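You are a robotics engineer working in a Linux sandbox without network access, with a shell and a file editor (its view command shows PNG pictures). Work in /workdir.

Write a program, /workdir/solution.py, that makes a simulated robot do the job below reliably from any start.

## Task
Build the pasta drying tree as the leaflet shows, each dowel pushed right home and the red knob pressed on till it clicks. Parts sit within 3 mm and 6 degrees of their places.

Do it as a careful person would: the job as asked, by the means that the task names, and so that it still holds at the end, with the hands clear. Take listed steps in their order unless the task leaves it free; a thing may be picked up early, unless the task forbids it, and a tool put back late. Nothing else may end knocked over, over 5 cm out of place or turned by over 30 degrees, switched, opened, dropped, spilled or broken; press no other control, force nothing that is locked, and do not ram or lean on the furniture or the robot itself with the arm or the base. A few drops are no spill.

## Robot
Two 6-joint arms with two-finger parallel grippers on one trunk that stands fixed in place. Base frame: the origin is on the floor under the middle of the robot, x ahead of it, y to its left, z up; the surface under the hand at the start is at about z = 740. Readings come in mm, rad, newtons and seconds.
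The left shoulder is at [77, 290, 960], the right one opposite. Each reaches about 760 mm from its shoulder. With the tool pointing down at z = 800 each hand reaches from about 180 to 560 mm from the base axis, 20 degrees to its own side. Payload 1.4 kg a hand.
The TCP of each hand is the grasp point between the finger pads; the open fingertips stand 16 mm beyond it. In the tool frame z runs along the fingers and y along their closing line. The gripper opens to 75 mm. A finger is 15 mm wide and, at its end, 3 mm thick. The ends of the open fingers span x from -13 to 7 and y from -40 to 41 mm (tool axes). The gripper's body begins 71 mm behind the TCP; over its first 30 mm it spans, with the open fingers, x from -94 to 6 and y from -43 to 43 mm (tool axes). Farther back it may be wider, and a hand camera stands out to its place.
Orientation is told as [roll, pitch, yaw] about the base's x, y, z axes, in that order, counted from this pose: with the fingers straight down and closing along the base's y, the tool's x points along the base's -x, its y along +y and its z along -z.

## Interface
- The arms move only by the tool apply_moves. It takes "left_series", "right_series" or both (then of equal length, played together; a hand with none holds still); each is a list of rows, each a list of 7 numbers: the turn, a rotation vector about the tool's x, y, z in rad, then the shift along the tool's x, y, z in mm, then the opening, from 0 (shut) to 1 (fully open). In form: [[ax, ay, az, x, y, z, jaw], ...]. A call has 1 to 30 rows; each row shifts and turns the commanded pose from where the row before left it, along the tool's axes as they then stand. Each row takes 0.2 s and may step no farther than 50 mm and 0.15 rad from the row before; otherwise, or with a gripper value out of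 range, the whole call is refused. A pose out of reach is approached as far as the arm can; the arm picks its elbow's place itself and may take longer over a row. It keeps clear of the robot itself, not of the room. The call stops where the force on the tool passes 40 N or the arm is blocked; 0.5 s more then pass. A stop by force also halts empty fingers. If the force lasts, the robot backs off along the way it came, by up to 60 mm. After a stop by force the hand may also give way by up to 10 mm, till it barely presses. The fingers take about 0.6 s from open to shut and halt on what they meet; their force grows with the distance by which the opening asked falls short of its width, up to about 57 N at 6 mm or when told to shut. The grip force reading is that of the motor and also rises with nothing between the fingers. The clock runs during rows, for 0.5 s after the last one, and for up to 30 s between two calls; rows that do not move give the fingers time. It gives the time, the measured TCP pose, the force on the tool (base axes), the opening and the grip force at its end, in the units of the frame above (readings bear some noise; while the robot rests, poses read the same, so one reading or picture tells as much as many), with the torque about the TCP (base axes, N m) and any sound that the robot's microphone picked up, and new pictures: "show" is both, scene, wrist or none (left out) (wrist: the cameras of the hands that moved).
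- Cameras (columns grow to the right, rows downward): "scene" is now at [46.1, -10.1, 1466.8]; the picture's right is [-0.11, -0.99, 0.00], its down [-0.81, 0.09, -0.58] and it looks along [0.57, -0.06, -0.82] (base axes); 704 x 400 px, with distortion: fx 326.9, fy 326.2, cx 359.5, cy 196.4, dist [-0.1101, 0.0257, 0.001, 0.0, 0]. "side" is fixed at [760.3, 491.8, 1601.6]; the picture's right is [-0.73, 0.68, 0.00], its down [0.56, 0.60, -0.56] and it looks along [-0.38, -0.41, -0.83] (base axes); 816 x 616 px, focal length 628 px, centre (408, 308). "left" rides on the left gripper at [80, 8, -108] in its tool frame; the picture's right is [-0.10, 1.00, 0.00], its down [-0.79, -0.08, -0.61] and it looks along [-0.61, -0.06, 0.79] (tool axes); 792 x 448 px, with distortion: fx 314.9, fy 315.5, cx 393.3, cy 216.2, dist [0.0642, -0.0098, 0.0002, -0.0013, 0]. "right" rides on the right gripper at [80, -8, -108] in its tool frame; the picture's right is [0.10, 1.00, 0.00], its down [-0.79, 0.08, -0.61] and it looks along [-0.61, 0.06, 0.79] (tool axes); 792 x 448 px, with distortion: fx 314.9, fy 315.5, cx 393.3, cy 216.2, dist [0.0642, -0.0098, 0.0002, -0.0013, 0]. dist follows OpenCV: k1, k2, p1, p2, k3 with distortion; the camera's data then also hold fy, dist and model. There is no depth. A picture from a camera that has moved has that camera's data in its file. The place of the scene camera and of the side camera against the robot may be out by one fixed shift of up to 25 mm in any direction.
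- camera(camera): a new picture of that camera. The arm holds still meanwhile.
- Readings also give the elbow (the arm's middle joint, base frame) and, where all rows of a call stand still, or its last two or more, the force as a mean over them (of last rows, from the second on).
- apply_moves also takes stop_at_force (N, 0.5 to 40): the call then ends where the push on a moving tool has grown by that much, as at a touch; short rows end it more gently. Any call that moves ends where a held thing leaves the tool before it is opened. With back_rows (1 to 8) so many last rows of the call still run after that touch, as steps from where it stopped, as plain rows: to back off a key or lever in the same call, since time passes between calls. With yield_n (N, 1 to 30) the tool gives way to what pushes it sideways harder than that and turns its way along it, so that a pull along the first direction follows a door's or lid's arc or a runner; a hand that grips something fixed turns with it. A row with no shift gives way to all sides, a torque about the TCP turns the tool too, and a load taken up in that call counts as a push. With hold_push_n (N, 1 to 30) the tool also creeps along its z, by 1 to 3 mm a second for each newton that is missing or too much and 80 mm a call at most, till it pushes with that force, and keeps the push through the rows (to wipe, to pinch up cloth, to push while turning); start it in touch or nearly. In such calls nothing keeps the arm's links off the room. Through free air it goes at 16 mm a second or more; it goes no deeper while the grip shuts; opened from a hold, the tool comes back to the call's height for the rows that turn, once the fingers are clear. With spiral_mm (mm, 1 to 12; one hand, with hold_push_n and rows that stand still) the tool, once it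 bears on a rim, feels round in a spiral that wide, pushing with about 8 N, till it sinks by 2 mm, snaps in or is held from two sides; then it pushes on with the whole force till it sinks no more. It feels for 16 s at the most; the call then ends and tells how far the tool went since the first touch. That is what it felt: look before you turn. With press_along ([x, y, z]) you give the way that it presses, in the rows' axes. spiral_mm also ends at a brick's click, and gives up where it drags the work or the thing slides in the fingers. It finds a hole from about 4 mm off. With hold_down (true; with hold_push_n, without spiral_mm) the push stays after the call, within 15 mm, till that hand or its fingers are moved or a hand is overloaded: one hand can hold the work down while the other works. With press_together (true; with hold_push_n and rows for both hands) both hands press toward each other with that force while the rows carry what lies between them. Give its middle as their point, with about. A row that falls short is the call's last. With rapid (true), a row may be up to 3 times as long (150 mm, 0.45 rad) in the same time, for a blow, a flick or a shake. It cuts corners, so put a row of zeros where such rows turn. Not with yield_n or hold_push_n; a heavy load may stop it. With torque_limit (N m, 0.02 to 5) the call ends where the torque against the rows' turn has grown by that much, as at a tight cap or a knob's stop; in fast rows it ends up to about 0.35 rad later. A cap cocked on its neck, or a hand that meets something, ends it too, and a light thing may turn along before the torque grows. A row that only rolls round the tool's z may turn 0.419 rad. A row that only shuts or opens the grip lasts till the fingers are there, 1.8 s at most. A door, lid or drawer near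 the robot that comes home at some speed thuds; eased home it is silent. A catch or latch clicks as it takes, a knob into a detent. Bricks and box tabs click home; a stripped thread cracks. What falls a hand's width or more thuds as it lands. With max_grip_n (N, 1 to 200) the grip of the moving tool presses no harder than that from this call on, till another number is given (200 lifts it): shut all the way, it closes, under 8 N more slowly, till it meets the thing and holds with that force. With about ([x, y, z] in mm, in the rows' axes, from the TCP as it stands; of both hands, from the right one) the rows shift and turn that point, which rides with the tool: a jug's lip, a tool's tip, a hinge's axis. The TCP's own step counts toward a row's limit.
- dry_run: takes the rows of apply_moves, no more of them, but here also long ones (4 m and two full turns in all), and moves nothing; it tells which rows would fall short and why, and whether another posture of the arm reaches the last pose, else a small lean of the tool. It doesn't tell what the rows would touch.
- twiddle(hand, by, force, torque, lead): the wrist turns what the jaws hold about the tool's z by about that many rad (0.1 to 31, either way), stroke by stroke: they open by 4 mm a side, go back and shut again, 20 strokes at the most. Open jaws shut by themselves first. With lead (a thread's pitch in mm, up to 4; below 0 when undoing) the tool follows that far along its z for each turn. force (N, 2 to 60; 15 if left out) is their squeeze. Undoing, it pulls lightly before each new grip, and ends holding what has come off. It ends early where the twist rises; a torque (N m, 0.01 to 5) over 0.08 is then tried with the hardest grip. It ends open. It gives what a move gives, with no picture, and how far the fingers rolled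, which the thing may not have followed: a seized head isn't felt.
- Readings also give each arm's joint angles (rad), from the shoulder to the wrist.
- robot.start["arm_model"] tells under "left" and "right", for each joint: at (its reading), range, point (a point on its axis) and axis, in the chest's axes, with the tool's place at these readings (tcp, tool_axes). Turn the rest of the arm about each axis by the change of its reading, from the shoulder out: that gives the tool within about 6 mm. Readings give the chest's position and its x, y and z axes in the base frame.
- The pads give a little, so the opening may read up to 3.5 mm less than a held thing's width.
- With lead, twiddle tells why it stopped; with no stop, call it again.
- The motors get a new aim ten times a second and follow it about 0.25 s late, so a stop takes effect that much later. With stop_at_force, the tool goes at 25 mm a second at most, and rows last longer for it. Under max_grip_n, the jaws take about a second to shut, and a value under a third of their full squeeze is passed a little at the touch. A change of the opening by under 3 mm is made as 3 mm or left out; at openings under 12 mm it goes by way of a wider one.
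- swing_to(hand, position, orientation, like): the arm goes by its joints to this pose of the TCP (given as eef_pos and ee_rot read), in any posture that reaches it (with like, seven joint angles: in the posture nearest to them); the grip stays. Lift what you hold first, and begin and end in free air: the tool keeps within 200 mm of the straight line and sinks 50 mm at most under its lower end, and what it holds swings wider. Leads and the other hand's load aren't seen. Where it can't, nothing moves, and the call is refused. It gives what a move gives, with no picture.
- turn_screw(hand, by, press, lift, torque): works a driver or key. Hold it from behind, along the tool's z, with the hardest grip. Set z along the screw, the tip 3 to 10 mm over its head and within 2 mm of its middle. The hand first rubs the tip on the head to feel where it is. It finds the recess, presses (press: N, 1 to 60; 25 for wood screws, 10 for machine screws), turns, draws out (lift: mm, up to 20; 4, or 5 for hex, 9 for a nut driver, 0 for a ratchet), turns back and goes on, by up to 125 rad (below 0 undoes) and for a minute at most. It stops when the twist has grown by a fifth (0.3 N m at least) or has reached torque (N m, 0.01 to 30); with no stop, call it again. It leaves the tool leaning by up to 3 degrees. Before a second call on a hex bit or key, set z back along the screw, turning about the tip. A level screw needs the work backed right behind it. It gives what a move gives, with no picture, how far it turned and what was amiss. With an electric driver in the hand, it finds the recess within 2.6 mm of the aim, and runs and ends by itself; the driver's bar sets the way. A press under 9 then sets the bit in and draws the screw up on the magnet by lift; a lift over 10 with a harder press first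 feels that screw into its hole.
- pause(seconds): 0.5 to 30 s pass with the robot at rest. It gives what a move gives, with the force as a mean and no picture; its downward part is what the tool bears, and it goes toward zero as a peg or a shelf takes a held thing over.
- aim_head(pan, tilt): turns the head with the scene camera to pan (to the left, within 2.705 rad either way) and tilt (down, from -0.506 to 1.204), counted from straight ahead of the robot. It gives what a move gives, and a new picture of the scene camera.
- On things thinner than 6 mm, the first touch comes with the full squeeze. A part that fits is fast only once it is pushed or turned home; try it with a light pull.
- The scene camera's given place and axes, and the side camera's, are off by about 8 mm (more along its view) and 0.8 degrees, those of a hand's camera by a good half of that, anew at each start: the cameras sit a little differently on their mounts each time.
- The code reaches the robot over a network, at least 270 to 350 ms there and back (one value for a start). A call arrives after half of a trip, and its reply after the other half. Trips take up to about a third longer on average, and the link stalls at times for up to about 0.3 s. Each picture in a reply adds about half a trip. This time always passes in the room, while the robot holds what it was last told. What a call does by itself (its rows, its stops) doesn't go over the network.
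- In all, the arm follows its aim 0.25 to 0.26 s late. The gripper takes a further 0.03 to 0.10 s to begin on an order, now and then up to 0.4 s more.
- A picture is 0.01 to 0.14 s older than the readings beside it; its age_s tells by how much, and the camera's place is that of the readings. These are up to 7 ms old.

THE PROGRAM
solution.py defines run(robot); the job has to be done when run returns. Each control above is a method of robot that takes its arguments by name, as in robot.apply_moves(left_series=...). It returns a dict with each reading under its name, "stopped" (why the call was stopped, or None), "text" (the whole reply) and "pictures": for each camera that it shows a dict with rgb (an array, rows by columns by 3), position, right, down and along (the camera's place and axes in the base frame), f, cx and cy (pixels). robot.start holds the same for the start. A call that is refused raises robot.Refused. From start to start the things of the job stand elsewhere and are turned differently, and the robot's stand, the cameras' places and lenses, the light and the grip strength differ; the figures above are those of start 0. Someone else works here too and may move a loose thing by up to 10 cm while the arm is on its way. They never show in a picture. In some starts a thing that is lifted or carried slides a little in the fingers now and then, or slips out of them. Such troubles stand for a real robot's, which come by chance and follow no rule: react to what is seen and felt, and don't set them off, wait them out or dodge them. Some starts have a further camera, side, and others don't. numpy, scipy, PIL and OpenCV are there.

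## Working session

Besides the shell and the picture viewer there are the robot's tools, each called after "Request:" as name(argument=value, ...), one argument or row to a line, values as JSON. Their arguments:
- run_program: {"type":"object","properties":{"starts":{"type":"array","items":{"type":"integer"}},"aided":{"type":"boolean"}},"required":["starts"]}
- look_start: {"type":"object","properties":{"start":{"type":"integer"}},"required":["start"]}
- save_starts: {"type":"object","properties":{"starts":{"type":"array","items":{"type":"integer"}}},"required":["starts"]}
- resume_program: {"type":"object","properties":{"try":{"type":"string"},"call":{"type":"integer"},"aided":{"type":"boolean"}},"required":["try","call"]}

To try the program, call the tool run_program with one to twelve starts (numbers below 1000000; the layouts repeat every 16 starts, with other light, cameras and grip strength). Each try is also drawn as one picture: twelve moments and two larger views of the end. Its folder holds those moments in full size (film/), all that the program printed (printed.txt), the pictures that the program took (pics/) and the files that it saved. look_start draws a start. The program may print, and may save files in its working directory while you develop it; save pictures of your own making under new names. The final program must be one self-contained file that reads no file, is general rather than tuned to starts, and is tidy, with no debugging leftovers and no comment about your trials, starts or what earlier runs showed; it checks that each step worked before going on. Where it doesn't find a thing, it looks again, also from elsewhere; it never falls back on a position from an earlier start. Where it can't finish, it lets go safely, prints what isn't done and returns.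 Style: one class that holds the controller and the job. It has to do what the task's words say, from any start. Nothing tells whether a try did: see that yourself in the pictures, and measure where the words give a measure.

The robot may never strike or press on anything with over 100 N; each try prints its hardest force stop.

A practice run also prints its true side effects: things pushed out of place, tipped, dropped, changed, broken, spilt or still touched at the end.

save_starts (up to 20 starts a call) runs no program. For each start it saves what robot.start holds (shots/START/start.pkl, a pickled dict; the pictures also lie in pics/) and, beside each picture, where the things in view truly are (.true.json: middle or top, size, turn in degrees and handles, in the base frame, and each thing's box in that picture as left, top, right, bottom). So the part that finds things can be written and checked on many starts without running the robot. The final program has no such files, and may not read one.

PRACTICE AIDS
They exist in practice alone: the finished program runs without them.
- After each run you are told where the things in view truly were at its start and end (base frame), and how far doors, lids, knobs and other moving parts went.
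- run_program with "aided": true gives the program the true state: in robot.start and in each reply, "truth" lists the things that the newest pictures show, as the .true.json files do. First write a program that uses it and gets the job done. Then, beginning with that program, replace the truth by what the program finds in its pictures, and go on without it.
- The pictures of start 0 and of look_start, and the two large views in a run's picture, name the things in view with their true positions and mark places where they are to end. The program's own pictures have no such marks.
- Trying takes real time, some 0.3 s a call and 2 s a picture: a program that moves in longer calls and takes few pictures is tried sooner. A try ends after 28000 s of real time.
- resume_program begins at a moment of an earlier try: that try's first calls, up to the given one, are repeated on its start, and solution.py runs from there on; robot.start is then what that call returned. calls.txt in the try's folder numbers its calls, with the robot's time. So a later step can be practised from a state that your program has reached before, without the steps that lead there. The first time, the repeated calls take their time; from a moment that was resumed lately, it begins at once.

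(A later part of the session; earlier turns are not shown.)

```bash
cd /workdir/dev; cat src/10_geometry.py src/20_robot.py src/30_shapes.py
```

```text
"""Builds the pasta drying tree with two soft arms.

One Kalman filter holds the places of the parts together with the errors of the arms and cameras, and is
fed with the edges that the cameras see. Lengths are in mm, angles in rad, poses are 4 x 4 matrices.
"""

import re
from functools import partial
from types import SimpleNamespace as Box

import cv2
import numpy as np
from scipy.spatial import ConvexHull
from scipy.spatial.transform import Rotation

# ---------------------------------------------------------------------------------------------- poses

X, Y, Z = np.eye(3)
DEGREE = np.pi / 180


def length(vectors):
    return np.linalg.norm(vectors, axis=-1)


def unit(vectors):
    return vectors / np.maximum(length(vectors), 1e-12)[..., None]


def frame(at=(0, 0, 0), axes=np.eye(3)):
    """A pose, or a stack of poses, from its origin and its axes (as columns)."""
    pose = np.zeros(np.broadcast_shapes(np.shape(at)[:-1], np.shape(axes)[:-2]) + (4, 4))
    pose[..., :3, :3], pose[..., :3, 3], pose[..., 3, 3] = axes, at, 1
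    return pose


def shift(x=0.0, y=0.0, z=0.0):
    return frame(np.stack(np.broadcast_arrays(x, y, z), -1))


def spin(axis, angle):
    vectors = np.multiply.outer(angle, axis)
    return frame(axes=Rotation.from_rotvec(vectors.reshape(-1, 3)).as_matrix().reshape(vectors.shape + (3,)))


def twist(six):
    return frame(six[:3], cv2.Rodrigues(np.array(six[3:], float))[0])


def twist_of(pose):
    return np.r_[pose[:3, 3], Rotation.from_matrix(pose[:3, :3]).as_rotvec()]


def inverse(pose):
    back = np.swapaxes(pose[..., :3, :3], -1, -2)
    return frame(-(back @ pose[..., :3, 3:])[..., 0], back)


def carry(pose, points):
    moved = np.atleast_2d(points) @ np.swapaxes(pose[..., :3, :3], -1, -2) + pose[..., None, :3, 3]
    return moved[..., 0, :] if np.ndim(points) == 1 else moved


def adjoint(pose):
    """Turns a small motion along a pose's own axes into one along its parent's."""
    axes = pose[:3, :3]
    return np.block([[axes, np.cross(pose[:3, 3], axes.T).T], [np.zeros((3, 3)), axes]])


def glide(start, end, shares):
    """Poses on the straight way between two poses."""
    step = twist_of(inverse(start) @ end)
    return np.array([start @ twist(step * share) for share in shares])


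def stands(pose):
    return pose[2, 2] > 0.7


def heading(vector):
    return np.arctan2(vector[..., 1], vector[..., 0])


def wrapped(angle, period=2 * np.pi):
    return (angle + period / 2) % period - period / 2


def mesh(*ranges):
    """All combinations of the given values, one flat array for each."""
    return [values.ravel() for values in np.meshgrid(*ranges, indexing='ij')]


def spread(shifts, degrees):
    """The covariance of a pose from its standard deviations."""
    return np.diag(np.r_[np.broadcast_to(shifts, 3), np.broadcast_to(degrees, 3) * DEGREE] ** 2)


def level_spread(pose, shifts, degrees):
    """The covariance of a pose from its standard deviations along and about the base's axes."""
    turn = adjoint(frame(axes=pose[:3, :3].T))
    return turn @ spread(shifts, degrees) @ turn.T


def hand_down(pitch=0.0, yaw=0.0):
    """The hand's attitude with the fingers down, then tipped forward by pitch and turned by yaw."""
    return spin(Z, yaw) @ spin(Y, np.pi - np.asarray(pitch))


# ---------------------------------------------------------------------------------------------- the robot

HANDS = ('left', 'right')
OTHER = {'left': 'right', 'right': 'left'}
SHOULDER = {'left': np.array([60.0, 300.0, 960.0]), 'right': np.array([60.0, -300.0, 960.0])}
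HIP, UPPER_ARM, FOREARM, CRANK, WRIST = 20.0, 264.0, 252.3, 0.2402, 74.0
WRIST_TO_TCP = np.array([44.0, 0.0, 166.3])
JOINT_LOW = np.array([-2.3, -1.45, 0.5, -1.5, -1.3, -2.0])
JOINT_HIGH = np.array([2.3, 2.0, 2.9, 1.5, 1.3, 2.0])
JOINT_STIFFNESS = np.array([80.0, 80.0, 80.0, 10.0, 10.0, 10.0]) * 1000   # N mm per rad
JOINT_FRICTION = np.array([2.5, 3.5, 3.5, 3.0, 3.0, 3.0]) / 1000          # rad by which a joint trails its aim
JOINT_LEVER = np.array([450.0, 450.0, 350.0, 250.0, 200.0, 150.0])        # mm of travel per rad, roughly
FULL_GAP = 75.0
ARM_GUARD = 26.0                                                          # the robot keeps its arms this far apart
PARK = {'left': shift(200, 480, 1000) @ hand_down(0.2, 0.9), 'right': shift(200, -480, 1000) @ hand_down(0.2, -0.9)}
ROBOT_PLATE = (shift(-38, 0, 845), np.array([200.0, 430.0, 35.0]))
ARM_FOOT = np.array([62.0, 62.0, 60.0])
ROBOT_MAST = (shift(-20, 0, 1200), np.array([70.0, 70.0, 340.0]))

# The left finger in the tool frame, with y counted from the pad: cross sections, and the edges that its camera sees.
FINGER_SECTIONS = ([(6.3, -0.9, 17), (6.3, 2.3, 17), (-3, -0.6, 17), (-3, 2.3, 17)],
                   [(6.3, 0.9, -13), (6.3, 7.5, -13), (-30, 0.8, -13), (-30, 7.5, -13)],
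                   [(6.4, 3.7, -62), (6.4, 24, -52), (6.4, 24, -62), (-75, 3.7, -62), (-75, 24, -62)])
FINGER_EDGES = (((6.3, -0.69, 13.8), (6.38, 2.81, -45.3)), ((-6.2, -0.37, 12.6), (-36.8, 1.23, -20.9)),
                ((6.1, 2.86, 13.1), (6.19, 7.0, -10.1)), ((6.22, 8.32, -14.9), (6.53, 22.8, -50.0)))
# Balls (x, y, z, radius) that fill one finger, and the rest of the hand with its camera.
FINGER_BALLS = np.array([(2, 1, 12.5, 4.5), (-1, 2, 3, 8), (-3, 4, -12, 10), (-20, 4, -13, 9), (-7, 8, -33, 14),
                         (-35, 8, -35, 14), (-10, 12, -52, 16), (-40, 12, -54, 16)], float)
HAND_BALLS = np.array([(x, y, -86, 27) for x in (-70, -44, -18) for y in (-32, 0, 32)]
                      + [(-44, 0, -128, 38), (-44, 0, -166, 42), (82, 0, -115, 25), (35, 0, -118, 22)], float)
# Balls that fill the upper arm, the forearm and the wrist with its motor, each in the frame of its link.
LINK_BALLS = (np.array([(0, 0, 106, 45), (0, 0, 185, 45)], float),
              np.array([(0, 0, 0, 55), (0, 0, 63, 48), (0, 0, 126, 42), (0, 0, 189, 40)], float),
              np.array([(0, 0, 0, 45), (-62, 0, 48, 36), (-62, 0, 74, 38)], float))


def arm_at(hand, joints):
    """The tool's pose, and a point on and the direction of each joint's axis, for one or many postures."""
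    swing, shoulder, elbow, nod, wag, roll = np.moveaxis(joints, -1, 0)
    links = [frame(SHOULDER[hand]) @ spin(Z, swing)]
    links.append(links[-1] @ shift(x=HIP) @ spin(Y, shoulder))
    links.append(links[-1] @ shift(z=UPPER_ARM) @ spin(Y, elbow - CRANK))
    links.append(links[-1] @ shift(z=FOREARM) @ spin(Y, nod + CRANK))
    links.append(links[-1] @ shift(z=WRIST) @ spin(X, wag))
    links.append(links[-1] @ spin(Z, roll))
    return Box(tool=links[-1] @ frame(WRIST_TO_TCP), links=links, points=np.stack([link[..., :3, 3] for link in links], -2),
               axes=np.stack([link[..., :3, k] for link, k in zip(links, (2, 1, 1, 1, 0, 2))], -2))


def joints_at(hand, tool):
    """The elbow-up posture for one or many tool poses; a pose beyond reach gives a stretched elbow."""
    wrist = carry(tool, -WRIST_TO_TCP) - SHOULDER[hand]
    swing = heading(wrist)
    axes = spin(Z, -swing) @ tool
    pitch = np.arctan2(axes[..., 0, 2], axes[..., 2, 2]) % (2 * np.pi)
    out = length(wrist[..., :2]) - HIP - WRIST * np.sin(pitch)
    up = wrist[..., 2] - WRIST * np.cos(pitch)
    bend = np.arccos(np.clip((out ** 2 + up ** 2 - UPPER_ARM ** 2 - FOREARM ** 2) / (2 * UPPER_ARM * FOREARM), -1, 1))
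    shoulder = np.arctan2(out, up) - np.arctan2(FOREARM * np.sin(bend), UPPER_ARM + FOREARM * np.cos(bend))
    return np.stack([swing, shoulder, bend + CRANK, pitch - shoulder - bend - CRANK,
                     -np.arcsin(np.clip(axes[..., 1, 2], -1, 1)), np.arctan2(axes[..., 1, 0], axes[..., 1, 1])], -1)


def leeway(joints):
    """The least distance of any joint from its limit; below 0 the posture is out of reach."""
    return np.minimum(joints - JOINT_LOW, JOINT_HIGH - joints).min(-1)


def strain(joints):
    """A cost that prefers postures with a straight wrist and room to spare."""
    return 0.6 * joints[..., 4] ** 2 + 0.25 * joints[..., 5] ** 2 + 12 * np.clip(0.2 - leeway(joints), 0, None)


def place_balls(pose, balls):
    centres = carry(pose, balls[:, :3])
    return np.concatenate([centres, np.broadcast_to(balls[:, 3:], centres.shape[:-1] + (1,))], -1)


def finger_balls(gap):
    return np.vstack([(FINGER_BALLS + (0, gap / 2, 0, 0)) * (1, side, 1, 1) for side in (-1, 1)])


def hand_balls(tool, gap):
    return place_balls(tool, np.vstack([finger_balls(gap), HAND_BALLS]))


def link_balls(arm):
    return np.concatenate([place_balls(link, balls) for link, balls in zip(arm.links[1:], LINK_BALLS)], -2)


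def gap_to_box(balls, pose, half):
    beyond = np.abs((balls[..., :3] - pose[:3, 3]) @ pose[:3, :3]) - half
    return (length(np.maximum(beyond, 0)) + np.minimum(beyond.max(-1), 0) - balls[..., 3]).min(-1)


def gap_to_balls(balls, others):
    square = (balls[..., :3] ** 2).sum(-1)[..., None] + (others[:, :3] ** 2).sum(-1) - 2 * balls[..., :3] @ others[:, :3].T
    return (np.sqrt(np.maximum(square, 0)) - balls[..., 3:] - others[:, 3]).min((-1, -2))


# ---------------------------------------------------------------------------------------------- the parts

def slab(x0, x1, y0, y1, z0, z1):
    return np.column_stack(mesh((x0, x1), (y0, y1), (z0, z1))).astype(float)


def tenon(z0, z1):
    return np.vstack([slab(-12, 12, -8, 8, z0, z1 - 2), slab(-10, 10, -6, 6, z1, z1)])


def lathe(profile, sides):
    angles = (np.arange(sides) + 0.5) * 2 * np.pi / sides
    return np.vstack([np.c_[r * np.cos(angles), r * np.sin(angles), np.full(sides, z)] for r, z in profile])


def octagon(height):
    radius = 20 / np.cos(np.pi / 8)
    return lathe([(radius, 0), (radius, height)], 8)


def planes_of(corners):
    return np.unique(np.round(ConvexHull(corners).equations, 5), axis=0)


def within(solids, points, margin=0.0):
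    inside = [(points @ planes[:, :3].T + planes[:, 3]).max(1) < margin for planes in solids]
    return np.any([np.zeros(len(points), bool)] + inside, 0)


def edge_rows(corners, step):
    """Samples along the edges of a convex piece: point, tangent, and the normals of the two faces."""
    corners = np.unique(np.round(corners, 6), axis=0)
    hull, rows = ConvexHull(corners), []
    for face, neighbours in enumerate(hull.neighbors):
        for corner, other in enumerate(neighbours):
            first, second = hull.equations[[face, other], :3]
            if other > face and first @ second < 0.9999:
                a, b = corners[np.delete(hull.simplices[face], corner)]
                count = max(1, round(length(b - a) / step))
                rows += [(a + (b - a) * (k + 0.5) / count, unit(b - a), first, second) for k in range(count)]
    return np.array(rows)


def mark_rows(points, tangents, normal):
    """Samples of a line that is drawn on a face."""
    return np.stack(np.broadcast_arrays(points, unit(tangents), normal, normal), 1)


def shape(pieces, step=3.0, marks=()):
    """A body of convex pieces: its solids, and samples of all edges but the seams between the pieces."""
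    solids, kept = [planes_of(piece) for piece in pieces], list(marks)
    for k, piece in enumerate(pieces):
        rows, others = edge_rows(piece, step), solids[:k] + solids[k + 1:]
        keep = ~within(others, rows[:, 0] + 0.02 * (rows[:, 2] + rows[:, 3]))
        for near, far in ((2, 3), (3, 2)):
            normal = rows[:, near].copy()
            onward = rows[:, 0] + 0.05 * unit(rows[:, far] - normal * np.sum(normal * rows[:, far], 1, keepdims=True))
            below, above = within(others, onward - 0.02 * normal), within(others, onward + 0.02 * normal)
            keep &= above | ~below
            rows[below & above, far] = normal[below & above]
        kept.append(rows[keep])
    points, tangents, first, second = np.swapaxes(np.concatenate(kept), 0, 1)
    bend = np.sum(first * second, 1)
    return Box(solids=solids, points=points, tangents=tangents, first=first, second=second,
               smooth=(bend > 0.8) & (bend < 0.9999), sunk=1.7 * within(solids, points + 0.1 * unit(first + second)))


def kind(label, pieces, bulk, step=3.0, marks=(), pits=(), twins=frame()[None], tracked=True, lean=0.0):
    """A kind of thing.

    bulk: boxes round it, the main one first. pits: the mouths of its dark holes. twins: turns that leave it as it is.
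    """
    boxes = [(frame((corners.max(0) + corners.min(0)) / 2), np.ptp(corners, axis=0) / 2) for corners in bulk]
    balls = []
    for pose, half in boxes:
        radius = half.min()
        places = mesh(*[np.linspace(radius - h, h - radius, int(np.ceil(min(h / radius, 12)))) for h in half])
        balls += [(*centre, radius) for centre in np.column_stack(places) + pose[:3, 3]]
    boxes = [(spin(Y, lean) @ pose, half) for pose, half in boxes]
    pieces = [carry(spin(Y, lean), piece) for piece in pieces]
    return Box(label=label, fine=shape(pieces, step, marks), rough=shape(bulk[:1], max(step, boxes[0][1].max() / 7)),
               boxes=boxes, balls=np.array(balls), middle=boxes[0][0][:3, 3], pits=pits, twins=twins, tracked=tracked,
               pitch=np.clip(np.median(boxes[0][1]) / 3, 4, 12))


def end_for_end(thing):
    return frame(thing.middle) @ spin(X, np.pi) @ frame(-thing.middle)


def rim_of(mouth):
    """The dark rim of a countersunk hole."""
    angles = np.arange(16) * np.pi / 8
    ring = np.c_[np.cos(angles), np.sin(angles), 0 * angles] @ mouth[:3, :3].T
    return mark_rows(carry(mouth, -Z) + 5.3 * ring, np.cross(mouth[:3, 2], ring), mouth[:3, 2])


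def gripper_solids(gap):
    pieces = [slab(62, 102, -20, 20, -140, -90), slab(-80, -8, -36, 36, -210, -120), slab(-94, 6.4, -50, 50, -120, -61)]
    for side in (-1, 1):
        pieces += [(np.array(a + b) + (0, gap / 2, 0)) * (1, side, 1) for a, b in zip(FINGER_SECTIONS, FINGER_SECTIONS[1:])]
    return [planes_of(piece) for piece in pieces]


def finger_marks(gap):
    rows = []
    for side in (-1, 1):
        for ends in FINGER_EDGES:
            a, b = (np.array(ends) + (0, gap / 2, 0)) * (1, side, 1)
            rows.append(mark_rows(np.linspace(a, b, 16), b - a, X))
    return shape([], marks=rows)


# Each part has its origin at the middle of the end that goes on first, and is pushed home against its z.
TABLE = 740.0
BAR_HEIGHT, PLAIN_HEIGHT, DRILLED_HEIGHT, KNOB_CENTRE = 30.0, 95.0, 165.0, 21.5
DOWEL_LENGTH, HOLE_DEPTH, RACK_HEIGHT = 190.0, 30.0, 21.0
FLIP = spin(Z, np.pi)
SPINS = spin(Z, np.arange(0, 360, 15) * DEGREE)
LAID = spin(Y, np.pi / 2) @ spin(Z, np.pi)   # takes z to x, and x up
MOUTHS = np.array([spin(Z, (k - 2) * np.pi / 4) @ shift(20, 0, 45 + 15 * k) @ LAID for k in range(8)])
MORTISE = spin(X, np.pi)
DOWEL_SEATS = MOUTHS @ shift(z=-HOLE_DEPTH)
KNOB_PROFILE = [(15.5 * np.cos(a), KNOB_CENTRE + 15.5 * np.sin(a)) for a in np.arange(-45, 90, 15) * DEGREE]

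FOOT = kind('foot bar', [slab(-140, -25.3, -25, 25, 0, 30), slab(25.3, 140, -25, 25, 0, 30),
                         slab(-25.3, 25.3, -25, 25, 0, 15), tenon(15, 56)],
            [slab(-140, 140, -25, 25, 0, 30), slab(-12, 12, -8, 8, 30, 56)])
CROSS = kind('cross bar', [carry(turn, piece) for turn in (frame(), FLIP) for piece in (
                 slab(-25, 25, 25.4, 140, 0, 30),
                 np.vstack([slab(-25, 25, 8.25, 25.4, 15, 29), slab(-25, 25, 9.25, 25.4, 30, 30)]),
                 np.vstack([slab(12.3, 25, -9.25, 9.25, 15, 29), slab(13.3, 25, -9.25, 9.25, 30, 30)]))],
             [slab(-25, 25, -140, 140, 0, 30)], pits=[shift(z=30)])
PLAIN = kind('plain post', [octagon(PLAIN_HEIGHT), tenon(PLAIN_HEIGHT, 121)],
             [slab(-19, 19, -19, 19, 0, 102), slab(-12, 12, -8, 8, 102, 121)], 2.0, pits=[MORTISE])
DRILLED = kind('drilled post', [octagon(DRILLED_HEIGHT), lathe([(5, DRILLED_HEIGHT), (5, 176), (4, 177)], 24)],
               [slab(-19, 19, -19, 19, 0, DRILLED_HEIGHT), slab(-5, 5, -5, 5, DRILLED_HEIGHT, 177)], 2.0,
               [rim_of(mouth) for mouth in MOUTHS], [MORTISE, *MOUTHS])
DOWEL = kind('dowel', [lathe([(3.5, 0), (5, 1.5), (5, DOWEL_LENGTH - 1.5), (3.5, DOWEL_LENGTH)], 24)],
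             [slab(-4.5, 4.5, -4.5, 4.5, 0, DOWEL_LENGTH)],
             twins=np.vstack([SPINS, shift(z=DOWEL_LENGTH) @ spin(X, np.pi) @ SPINS]))
KNOB = kind('knob', [lathe(KNOB_PROFILE, 32), lathe([(12.5, 0), (12.5, 11)], 32)], [slab(-13, 13, -13, 13, 4, 35)], twins=SPINS)
RACK = kind('dowel rest', [slab(-72, 72, -154, 154, 0, 6)], [slab(-72, 72, -154, 154, 0, 7), slab(-75, -57, -154, 154, 7, 25),
                                                           slab(57, 75, -154, 154, 7, 25)], 20.0, tracked=False)
LEAFLET = kind('leaflet', [slab(0, 4, -220, 220, 0, 310)], [slab(0, 40, -230, 230, 0, 315)], 20.0,
               tracked=False, lean=28 * DEGREE)
LINK_SOLIDS = [[planes_of(box)] for box in 2 * [slab(-50, 50, -50, 50, -40, 300)] + [slab(-92, 40, -38, 38, -40, 108)]]
PLATE_SOLIDS = [planes_of(slab(-1, 1, -1, 1, -1, 1) * ROBOT_PLATE[1])]
BARS, POSTS = ('foot', 'cross'), ('plain', 'drilled')
DOWELS = [f'dowel {k + 1}' for k in range(8)]
KINDS = {'foot': FOOT, 'cross': CROSS, 'drilled': DRILLED, 'plain': PLAIN, 'knob': KNOB,
         **dict.fromkeys(DOWELS, DOWEL), 'rack': RACK, 'leaflet': LEAFLET}


def stance(pose, turns, *alike, propped=False):
    """A way to rest: the turns (degrees) at which it is looked for, and the flips that leave the silhouette alike."""
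    return Box(pose=pose, turns=np.arange(*turns) * DEGREE, alike=np.array([frame(), *alike]), propped=propped)


def on_edge(roll):
    """The cross bar, rolled about its length."""
    return shift(z=25 * np.sin(roll)) @ spin(Y, roll)


TOPPLED = shift(z=20) @ LAID
ROLLED = shift(z=12.4) @ spin(Y, -8.4 * DEGREE) @ LAID   # the knob on its side
FLAT, STANDING = stance(frame(), (0, 180, 4)), stance(frame(), (0, 90, 30))
ON_RACK = stance(shift(z=RACK_HEIGHT) @ LAID, (0, 180, 3))
# The ways in which each part is looked for, the usual one first.
STANCES = {'foot': [FLAT], 'knob': [STANDING],
           'cross': [FLAT, *(stance(on_edge(roll * DEGREE), (0, 360, 4), propped=True) for roll in (30, 60)),
                     stance(on_edge(np.pi / 2), (0, 180, 4), end_for_end(CROSS))],
           **{name: [STANDING, stance(TOPPLED, (0, 180, 4), end_for_end(KINDS[name]))] for name in POSTS}}
STAND_OFF, LIFT = 55.0, 40.0


def grips(points, pitches, yaws, widths, costs, base=frame(), weak=False, slack=24):
    """Poses of the hand on a part: the pads at each point, the hand tipped and turned by so many degrees."""
    poses = base @ frame(points) @ hand_down(pitches * DEGREE, yaws * DEGREE) @ shift(z=-5)
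    return Box(poses=poses, widths=widths + 0 * costs, weak=weak + 0 * costs, costs=costs + 3.0 * weak,
               opening=min(FULL_GAP, np.max(widths) + slack))


def foot_grips():
    pitches, yaws = mesh(np.arange(-26, 56, 8), np.arange(0, 360, 90))
    return grips((0, 0, 46), pitches, yaws, np.where(yaws % 180, 24, 16), (pitches / 45) ** 2 + 0.2 * (yaws % 180 > 0))


def cross_grips():
    places, pitches, yaws = mesh((-115, -85, -60, -46, 46, 60, 85, 115), np.arange(-30, 51, 10), (90, 270))
    return grips(np.c_[0 * places, places, 0 * places + 18], pitches, yaws, 50, (places / 55) ** 2 + (pitches / 45) ** 2)


def edgewise_grips():
    """On the cross bar's top and bottom, from one side."""
    sides, places, pitches, yaws = mesh((-1, 1), (-60, -40, 40, 60), np.arange(-30, 51, 10), (90, 270))
    turned = shift(z=15) @ spin(Y, sides * np.pi / 2)
    return grips(np.c_[0 * places, places, 0 * places + 14], pitches, yaws, 30, (places / 55) ** 2 + (pitches / 45) ** 2, turned)


def post_grips(height, depths=(16, 32, 48, 72), slack=24):
    """From above near the top; from the side, as for a post that lies, near the middle."""
    depths, pitches, yaws = mesh(depths, (-128, -108, -88, -72, *range(-32, 66, 8), 88), np.arange(0, 360, 45))
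    costs = np.minimum(((pitches - 15) / 40) ** 2, 4) + np.abs(depths - np.where(np.abs(pitches) > 44, height / 2, 32)) / 60
    return grips(np.outer(height - depths, Z), pitches, yaws, 40, costs, slack=slack)


def knob_grips(lowest, highest):
    """Round the ball; with the fingers less far over it where the table is in their way."""
    pitches, backs = mesh(np.arange(lowest, highest + 1, 5), (0, 4))
    points = KNOB_CENTRE * Z - backs[:, None] * hand_down(pitches * DEGREE)[:, :3, 2]
    return grips(points, pitches, 0, 31, ((pitches - 20) / 40) ** 2 + 0.5 * backs)


def dowel_grips():
    places, heights, pitches = mesh((115, 125, 135, 175), (2, 9), np.arange(10, 51, 5))
    costs = ((pitches - 50) / 40) ** 2 + ((places - 135) / 40) ** 2 + 1.0 * (heights > 2)
    return grips(np.c_[places, 0 * places, heights], pitches, 180, 10, costs, inverse(LAID), (heights > 2) | (pitches < 20))


def steadying_grips(holes):
    """Grips on the drilled post level with one of these holes, from behind it and to one side."""
    holes, rises, pitches = mesh(holes, (0, 8), np.arange(36, 69, 8))
    costs = ((pitches - 68) / 30) ** 2 + 0.3 * (rises == 0)
    return grips(np.outer(MOUTHS[holes, 2, 3] + rises, Z), pitches, heading(MOUTHS[holes, :3, 2]) / DEGREE - 45, 40, costs)


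GRIPS = {'foot': foot_grips(), 'cross': cross_grips(), 'plain': post_grips(PLAIN_HEIGHT), 'drilled': post_grips(DRILLED_HEIGHT),
         'knob': knob_grips(-40, 60), **dict.fromkeys(DOWELS, dowel_grips())}
# Further grips, which only serve to move a fallen part.
SPARE_GRIPS = {'cross': edgewise_grips(), 'plain': post_grips(PLAIN_HEIGHT, (8, 32, 58, 85), 14),
               'drilled': post_grips(DRILLED_HEIGHT, (8, 40, 72, 100, 125, 150), 14), 'knob': knob_grips(-100, 100)}

# How the parts join: on what, in which of these seats, how deep, how close and how much too high to aim,
# the least force of the last push, and how much they wobble afterwards.
HALF_TURNS = np.array([frame(), FLIP])
JOINS = {'cross': Box(base='foot', seats=HALF_TURNS, depth=41.0, play=1.2, high=0.0, firm=8.0, wobble=0.3),
         'plain': Box(base='foot', seats=shift(z=BAR_HEIGHT) @ HALF_TURNS, depth=26.0, play=1.1, high=0.0, firm=8.0, wobble=1.0),
         'drilled': Box(base='plain', seats=shift(z=PLAIN_HEIGHT) @ HALF_TURNS, depth=26.0, play=1.1, high=0.0, firm=8.0, wobble=1.0),
         'knob': Box(base='drilled', seats=shift(z=DRILLED_HEIGHT) @ SPINS, depth=12.0, play=0.8, high=0.0, firm=8.0, wobble=0.3)}
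DOWEL_JOINS = [Box(base='drilled', seats=seat @ SPINS, depth=HOLE_DEPTH, play=0.9, high=0.6, firm=19.0, wobble=0.4)
               for seat in DOWEL_SEATS]
```

```bash
cd /workdir/dev; cat src/50_filter.py
```

```text
# ---------------------------------------------------------------------------------------------- the job

ARM_ERROR = np.diag((np.array([1.5, 1.5, 1.5, 2.0, 2.0, 3.0]) * DEGREE) ** 2)
ARM_PLAY = spread(1.8, 0.45)
READING_NOISE = spread(0.4, 0.1)
BEST_SITE = np.array([400.0, -60.0])
HEIGHTS = {'plain': BAR_HEIGHT, 'drilled': BAR_HEIGHT + PLAIN_HEIGHT, 'knob': BAR_HEIGHT + PLAIN_HEIGHT + DRILLED_HEIGHT}
SITE_RADIUS = 165.0                # round the post, the table has to be free for the base to turn
KEEP_OFF = {'plain': 175.0, 'drilled': 175.0, 'knob': 270.0}   # nearer to the site, a part is in the way or out of reach
PUSH_HEADING = 103 * DEGREE        # where a hole points while its dowel is pushed in
LIGHT_PUSH, STRONGEST_PUSH = 4.5, 33.0   # N
LONGEST_LEAD = 0.43                # rad; a joint that lags farther behind its aim counts as blocked
FOUND = 0.42                       # the least support with which a thing counts as seen
TRIES = 6
LOOKOUTS = (('right', (480, -330, 870)), ('left', (480, 330, 870)), ('right', (480, -60, 870)), ('left', (480, 60, 870)))
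PUSHER, HOLDER = 'left', 'right'


class Job:
    """Sees, plans and moves. A step that fails raises RuntimeError and is tried again after a fresh look."""

    def __init__(self, robot):
        self.robot = robot
        self.values, self.parents, self.slots, self.covariance = {}, {}, {}, np.zeros((0, 0))
        self.joints, self.gap, self.force, self.bracket = {}, {}, {}, {}
        self.lost, self.unchecked, self.table, self.site = set(KINDS), set(), None, None
        self.taken, self.seats, self.placed, self.bad_holds, self.snapped = {}, {}, {}, [], False
        self.dropped, self.left_at, self.refuted = set(), {}, []
        self.put('stand', None, frame(), spread(15, 0))
        self.put('neck', 'stand', frame(), spread(0, 0))
        self.put('scene', 'neck', frame(), spread((6, 6, 10), 0.7))
        for hand in HANDS:
            self.put(f'{hand} arm', None, np.zeros(6), ARM_ERROR)
            self.put(f'{hand} hand', f'{hand} arm', frame(), ARM_PLAY)
        self.read(robot.start)
        for hand in HANDS:
            given = view_of(hand, robot.start['pictures'][hand]).given
            self.bracket[hand] = inverse(arm_at(hand, self.joints[hand]).tool) @ given
            self.put(hand, f'{hand} hand', self.bracket[hand], spread(4, 0.35))
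        self.aim = dict(self.joints)
        self.trim = {hand: np.zeros(6) for hand in HANDS}
        self.jaw = dict.fromkeys(HANDS, FULL_GAP)

    # ------------------------------------------------------------------------------------------ the filter
    # Every camera, hand and thing is a node whose value is its pose on its parent; an arm's value is the
    # error of its joint readings. The covariance covers small changes of all the values.

    def put(self, name, parent, value, doubt):
        """Sets a node anew, forgetting what was known of it."""
        if name not in self.slots:
            self.slots[name] = slice(len(self.covariance), len(self.covariance) + 6)
            self.covariance = np.pad(self.covariance, (0, 6))
        slot = self.slots[name]
        self.covariance[slot], self.covariance[:, slot] = 0, 0
        self.covariance[slot, slot] = doubt
        self.values[name], self.parents[name] = value, parent

    def loosen(self, name, doubt):
        self.covariance[self.slots[name], self.slots[name]] += doubt

    def locate(self, name):
        """A node's pose in the base frame, and how that moves with the values."""
        if name is None:
            return frame(), np.zeros((6, len(self.covariance)))
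        pose, slopes = self.locate(self.parents[name])
        if name.endswith(' arm'):
            hand = name.split()[0]
            arm = arm_at(hand, self.joints[hand] + self.values[name])
            slopes[:, self.slots[name]] = np.c_[np.cross(arm.points, arm.axes), arm.axes].T
            return arm.tool, slopes
        pose = pose @ self.values[name]
        slopes[:, self.slots[name]] = adjoint(pose)
        return pose, slopes

    def pose(self, name):
        return self.locate(name)[0]

    def lineage(self, name):
        return [] if name is None else [name, *self.lineage(self.parents[name])]

    def things(self):
        return [name for name in KINDS if name in self.values and not self.lost.intersection(self.lineage(name))]

    def parts(self):
        return [name for name in self.things() if KINDS[name].tracked]

    def riders(self, name):
        """The things that ride on a hand or on a thing, that thing included."""
        return [other for other in self.things() if name in self.lineage(other)]

    def hang(self, name, parent):
        """Makes a node ride on another parent from now on."""
        (pose, slopes), (base, base_slopes) = self.locate(name), self.locate(parent)
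        change = np.eye(len(self.covariance))
        change[self.slots[name]] = adjoint(inverse(pose)) @ (slopes - base_slopes)
        self.covariance = change @ self.covariance @ change.T
        self.values[name], self.parents[name] = twist(twist_of(inverse(base) @ pose)), parent

    def uproot(self, name, parent):
        """Hangs one of several joined parts on another parent, and the rest of them on that part."""
        chain = [node for node in self.lineage(name) if node in KINDS]
        for node, below in zip(chain, [parent] + chain):
            self.hang(node, below)

    def relabel(self, name, twin):
        """Takes a thing to lie turned in a way that leaves its outline as it is."""
        change = np.eye(len(self.covariance))
        change[self.slots[name], self.slots[name]] = adjoint(inverse(twin))
        self.covariance = change @ self.covariance @ change.T
        self.values[name] = self.values[name] @ twin

    def stepped(self, values, step):
        return {name: value + step[self.slots[name]] if value.ndim == 1 else value @ twist(step[self.slots[name]])
                for name, value in values.items()}

    def pin(self, name, base, place, doubt):
        """Tells the filter that a node lies at place on base, within this doubt."""
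        (pose, slopes), (base_pose, base_slopes) = self.locate(name), self.locate(base)
        slopes = adjoint(inverse(pose)) @ (slopes - base_slopes)
        gain = self.covariance @ slopes.T @ np.linalg.inv(slopes @ self.covariance @ slopes.T + doubt)
        self.values = self.stepped(self.values, gain @ twist_of(inverse(pose) @ base_pose @ place))
        self.covariance = self.covariance - gain @ slopes @ self.covariance

    def read(self, reply):
        for hand in HANDS:
            axes = Rotation.from_euler('xyz', reply[f'{hand}_ee_rot']).as_matrix()
            self.note_posture(hand, frame(reply[f'{hand}_eef_pos'], axes) @ hand_down())
            self.gap[hand], self.force[hand] = reply[f'{hand}_finger_gap'], np.array(reply[f'{hand}_wrist_force'])

    def note_posture(self, hand, tool):
        """Takes a reading of the tool's pose; the farther the arm has gone, the less is known of its play."""
        joints = joints_at(hand, tool)
        way = length(joints - self.joints.get(hand, joints))
        self.joints[hand] = joints
        if way > 1e-3:
            name, kept = f'{hand} hand', np.exp(-way / 0.8)
            self.values[name] = twist(kept * twist_of(self.values[name]))
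            self.covariance[self.slots[name]] *= kept
            self.covariance[:, self.slots[name]] *= kept
            self.loosen(name, (1 - kept ** 2) * ARM_PLAY + READING_NOISE * min(1.0, way / 0.01))

    # ------------------------------------------------------------------------------------------ seeing

    def photo(self, camera):
        view = view_of(camera, self.robot.camera(camera=camera)['pictures'][camera])
        if camera == 'scene':
            self.values['neck'] = view.given
        return view

    def blockers(self, camera, eye=None):
        """All that may stand in a camera's way, by name: solids, their pose in the camera's frame, and a margin."""
        back = inverse(self.pose(camera) if eye is None else eye)
        found = {name: (KINDS[name].fine.solids, back @ self.pose(name), 0.8) for name in self.things()}
        found['plate'] = (PLATE_SOLIDS, back @ ROBOT_PLATE[0], 0.0)
        for hand in HANDS:
            if hand == camera:
                found[f'{hand} hand'] = (gripper_solids(self.gap[hand])[2:], inverse(self.values[hand]), 1.0)
            else:
                found[f'{hand} hand'] = (gripper_solids(self.gap[hand]), back @ self.pose(f'{hand} hand'), 3.0)
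                for k, link in enumerate(arm_at(hand, self.joints[hand]).links[1:4]):
                    found[f'{hand} link {k}'] = (LINK_SOLIDS[k], back @ link, 0.0)
        return found

    def lay(self, sights, root, anew):
        """Lays each sight's edges into its picture; anew also works out which show. Seams between parts have no say."""
        blockers = {camera: self.blockers(camera) for camera in {s.view.camera for s in sights}} if anew else None
        for sight in sights:
            (eye, eye_slopes), (pose, slopes) = self.locate(sight.view.camera), self.locate(sight.name)
            pose = inverse(eye) @ pose
            if anew:
                others = {name: blocker for name, blocker in blockers[sight.view.camera].items() if name != sight.name}
                sight.picks, sight.rim = outline(sight.view, sight.model, pose, others.values())
                sight.say = np.where(sight.rim, 1, 0.1)
                for solids, place, _ in [others[name] for name in BARS + POSTS if name in others and sight.name in KINDS]:
                    seam = within(solids, carry(inverse(place) @ pose, sight.model.points[sight.picks]), 4.0)
                    sight.rim[seam], sight.say[seam] = False, 0
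            sight.line = trace(sight.view, sight.model, pose, sight.picks)
            sight.modes = adjoint(inverse(eye)) @ (slopes - eye_slopes) @ root
        return [sight for sight in sights if len(sight.picks)]

    def hunt(self, sights):
        """A coarse search along the filter's main doubts for the step that best lays the silhouettes on wood."""
        stride = max(1, sum(sight.rim.sum() for sight in sights) // 200)
        rims = [(s, np.flatnonzero(s.rim)[::stride]) for s in sights if s.rim.any()]
        moves = [s.line.slopes[picks].reshape(-1, 6) @ s.modes for s, picks in rims]
        if not moves:
            return 0.0
        _, sizes, modes = np.linalg.svd(np.vstack(moves) / np.sqrt(sum(map(len, moves)) / 2), full_matrices=False)
        modes = modes[sizes > 1.0][:8].T
        if not modes.size:
            return 0.0
        random, mean, root = np.random.default_rng(0), np.zeros(modes.shape[1]), 1.3 * np.eye(modes.shape[1])
        for gap, count in ((5, 5000), (4, 2000), (3, 1000), (2.5, 800), (2, 600), (1.5, 600)):
            tries = mean + random.standard_normal((count, len(mean))) @ root.T
            scores = -0.3 * np.sum(tries ** 2, 1)
            for (sight, picks), move in zip(rims, moves):
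                pixels = sight.line.pixels[picks] + (tries @ (move @ modes).T).reshape(count, -1, 2)
                reach = gap * sight.line.normals[picks] * (0.5 if sight.view.camera == 'scene' else 1)
                scores += contrast(sight.view.tone, pixels - reach, pixels + reach).sum(1)
            best, weights = tries[np.argsort(-scores)[:30]], np.linspace(1, 0.1, 30) ** 2
            mean = np.average(best, 0, weights)
            root = np.linalg.cholesky(1.5 * np.atleast_2d(np.cov(best.T, aweights=weights)) + 0.03 * root @ root.T)
        return modes @ best[:5].mean(0)

    def settle(self, sights, prior, root, total, widths):
        """Draws the edges home from a first guess, trusting ever narrower bands of pixels round them."""
        for number, width in enumerate(widths):
            self.values = self.stepped(prior, root @ total)
            shown = self.lay(sights, root, number == 0)
            for sight in shown:
                sight.width = max(0.5, width * (0.6 if sight.view.camera == 'scene' else 1))
                sight.offsets, sight.clear, wooden = edges_near(sight.view, sight.line, max(5, round(2 * sight.width)))
                sight.trust = sight.clear * (wooden if sight.name in KINDS else 1)
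                sight.slopes = np.einsum('nij,ni->nj', sight.line.slopes, sight.line.normals)
                sight.density = np.clip(np.r_[length(np.diff(sight.line.pixels, axis=0)), 3] / 3, 0.2, 1)
            step = np.zeros(len(total))
            for _ in range(3):
                information, pull, score = np.eye(len(total)), -total, 0.0
                for sight in shown:
                    weights, offsets = self.match(sight, sight.slopes @ (sight.modes @ step))
                    information = information + sight.modes.T @ (sight.slopes.T * weights @ sight.slopes) @ sight.modes
                    pull = pull + sight.modes.T @ (sight.slopes.T @ (weights * offsets))
                    score += weights.sum()
                step = np.linalg.solve(information, pull)
            total = total + step
        return Box(total=total, information=information, score=score - 0.5 * total @ total)

    def fit(self, sights):
        """Updates the filter with the edges of these sights, and notes on each which of them were found."""
        sizes, axes = np.linalg.eigh(self.covariance)
        root = axes[:, sizes > 1e-12] * np.sqrt(sizes[sizes > 1e-12])
        prior, still = self.values, np.zeros(root.shape[1])
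        guesses = [still, still + self.hunt(self.lay(sights, root, True))]
        best = max((self.settle(sights, prior, root, guess, (4, 3, 2, 1.4, 1)) for guess in guesses), key=lambda fit: fit.score)
        best = self.settle(sights, prior, root, best.total, (1, 0.7, 0.5, 0.5))
        self.values = self.stepped(prior, root @ best.total)
        self.covariance = root @ np.linalg.solve(best.information, root.T)

    @staticmethod
    def match(sight, expected):
        """Picks for each sample the edge that agrees best with the offset expected; gives weights and offsets."""
        sight.errors = np.abs(sight.offsets - expected[:, None])
        agreement = sight.trust / (1 + (sight.errors / (1.5 * sight.width)) ** 2) ** 2
        best = (np.arange(len(expected)), np.argmax(agreement, 1))
        return agreement[best] * sight.density / max(1.0, sight.width) ** 2, sight.offsets[best]

    @staticmethod
    def merit(sights):
        """How closely the fitted silhouettes lie on edges of wood, from 0 to 1; every picture has about the same say."""
        found, count = 1.5, 2.5
        for sight in [sight for sight in sights if len(sight.picks)]:
            weights = sight.density * sight.rim * min(1, 25 / (sight.density @ sight.rim + 1))
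            found, count = found + weights @ (sight.trust / (1 + (sight.errors / 2) ** 4)).max(1), count + weights.sum()
        return found / count

    def support(self, name, sights):
        """The share of a thing's edges that was found, for that way of moving it in which the share is least."""
        middle, found, expected, count = self.pose(name) @ frame(KINDS[name].middle), 0, 0, 25
        for sight in sights:
            slopes = sight.slopes @ adjoint(inverse(self.pose(sight.view.camera)) @ middle) / sight.line.scale[:, None]
            glare = sample(sight.view.image, sight.line.pixels[None])[0].min(-1) > 240
            weights = sight.density * sight.say * np.where(glare, 0.2, 1)
            hits = np.any((sight.errors < np.clip(2.5 * sight.line.scale, 2, 5)[:, None]) & (sight.clear > 0.15), 1)
            found, expected = found + slopes.T * (weights * hits) @ slopes, expected + slopes.T * weights @ slopes
            count += weights.sum()
        slight = 0.02 * count * np.diag([1, 1, 1, 1600, 1600, 1600])
        return np.linalg.eigvals(np.linalg.solve(expected + slight, found + slight)).real.min()

    def sights(self, views, names):
        return [Box(view=view, name=name, model=KINDS[name].fine) for view in views for name in names
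                if in_picture(view, carry(inverse(self.pose(view.camera)) @ self.pose(name), KINDS[name].balls[:, :3]), -40).any()]

    def judge(self, sights):
        """The support of each thing of which enough shows in these fitted sights."""
        shown = {name: [sight for sight in sights if sight.name == name and len(sight.picks)] for name in KINDS}
        return {name: self.support(name, own) for name, own in shown.items() if sum(sight.density.sum() for sight in own) > 8}

    def see(self, views, names=None):
        """Fits the things to the pictures, leaving out those that are not where they were. Gives their support."""
        sights = self.sights(views, self.parts() if names is None else names)
        before, seen = (self.values, self.covariance), {}
        while sights:
            for in_own_hand in (True, False):
                group = [sight for sight in sights if (sight.name in self.riders(f'{sight.view.camera} hand')) == in_own_hand]
                if group:
                    self.fit(group)
            seen.update(self.judge(sights))
            if all(seen.get(sight.name, 1) > FOUND for sight in sights):
                break
            self.values, self.covariance = before
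            sights = [sight for sight in sights if seen.get(sight.name, 0) > FOUND]
        return seen

    def find_mount(self, hand, views):
        """Finds where a hand's camera sits, from the edges of the open fingers."""
        model, mount = finger_marks(self.gap[hand]), self.bracket[hand]
        moves = np.column_stack(mesh(*[np.arange(-12, 12.1, 1.5)] * 3))
        scores = np.zeros(len(moves))
        for view in views:
            normals, image = trace(view, model, inverse(mount), slice(None)).normals, np.log(view.image + 15)
            for batch in np.array_split(np.arange(len(moves)), 10):
                pixels = project(view, carry(inverse(mount), model.points - moves[batch, None]))
                profile = np.array([sample(image, pixels + step * normals) for step in range(-3, 4)])
                scores[batch] += np.minimum(length(profile[2:] - profile[:-2]).max(0), 0.25).mean(1)
        self.put(hand, f'{hand} hand', frame(moves[np.argmax(scores)]) @ mount, spread(1.5, 0.35))
        self.fit([Box(view=view, name=f'{hand} hand', model=model) for view in views])
        self.loosen(hand, spread(0.3, 0.1))

    def likenesses(self, name):
        """The turns of a part that cannot be told apart from afar: a post's sides and ends, the ways a knob may lie."""
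        pose, ball = self.pose(name), shift(z=KNOB_CENTRE)
        if name == 'knob':
            rolled = spin(Z, np.arange(0, 360, 6) * DEGREE) @ frame(axes=ROLLED[:3, :3])
            return inverse(pose) @ frame((pose @ ball)[:3, 3]) @ np.vstack([frame()[None], rolled]) @ inverse(ball)
        if stands(pose):
            return spin(Z, np.arange(0, 360 if name in POSTS else 1, 4) * DEGREE)
        if name not in POSTS:
            return np.array([frame(), end_for_end(KINDS[name])])
        shifts, rolls = mesh(np.arange(-30, 31, 2), np.arange(0, 360, 45) * DEGREE)
        return np.vstack([flip @ shift(z=shifts) @ spin(Z, rolls) for flip in (frame(), end_for_end(KINDS[name]))])

    def find_turn(self, name, view):
        """Finds from its finer edges and its holes how a part is turned."""
        thing, turns = KINDS[name], self.likenesses(name)
        blockers = [blocker for other, blocker in self.blockers(view.camera).items() if other != name]
        scores = np.zeros(len(turns))
        for k, pose in enumerate(inverse(self.pose(view.camera)) @ self.pose(name) @ turns):
            picks, _ = outline(view, thing.fine, pose, blockers)
            if len(picks):
                offsets, trust, _ = edges_near(view, trace(view, thing.fine, pose, picks), 2)
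                scores[k] = np.sum((trust / (1 + offsets ** 2)).max(1) - 0.2) + 30 * darkness(view, thing, pose, blockers)
        self.relabel(name, turns[np.argmax(scores)])
        self.jog(name, 1, 3)
```

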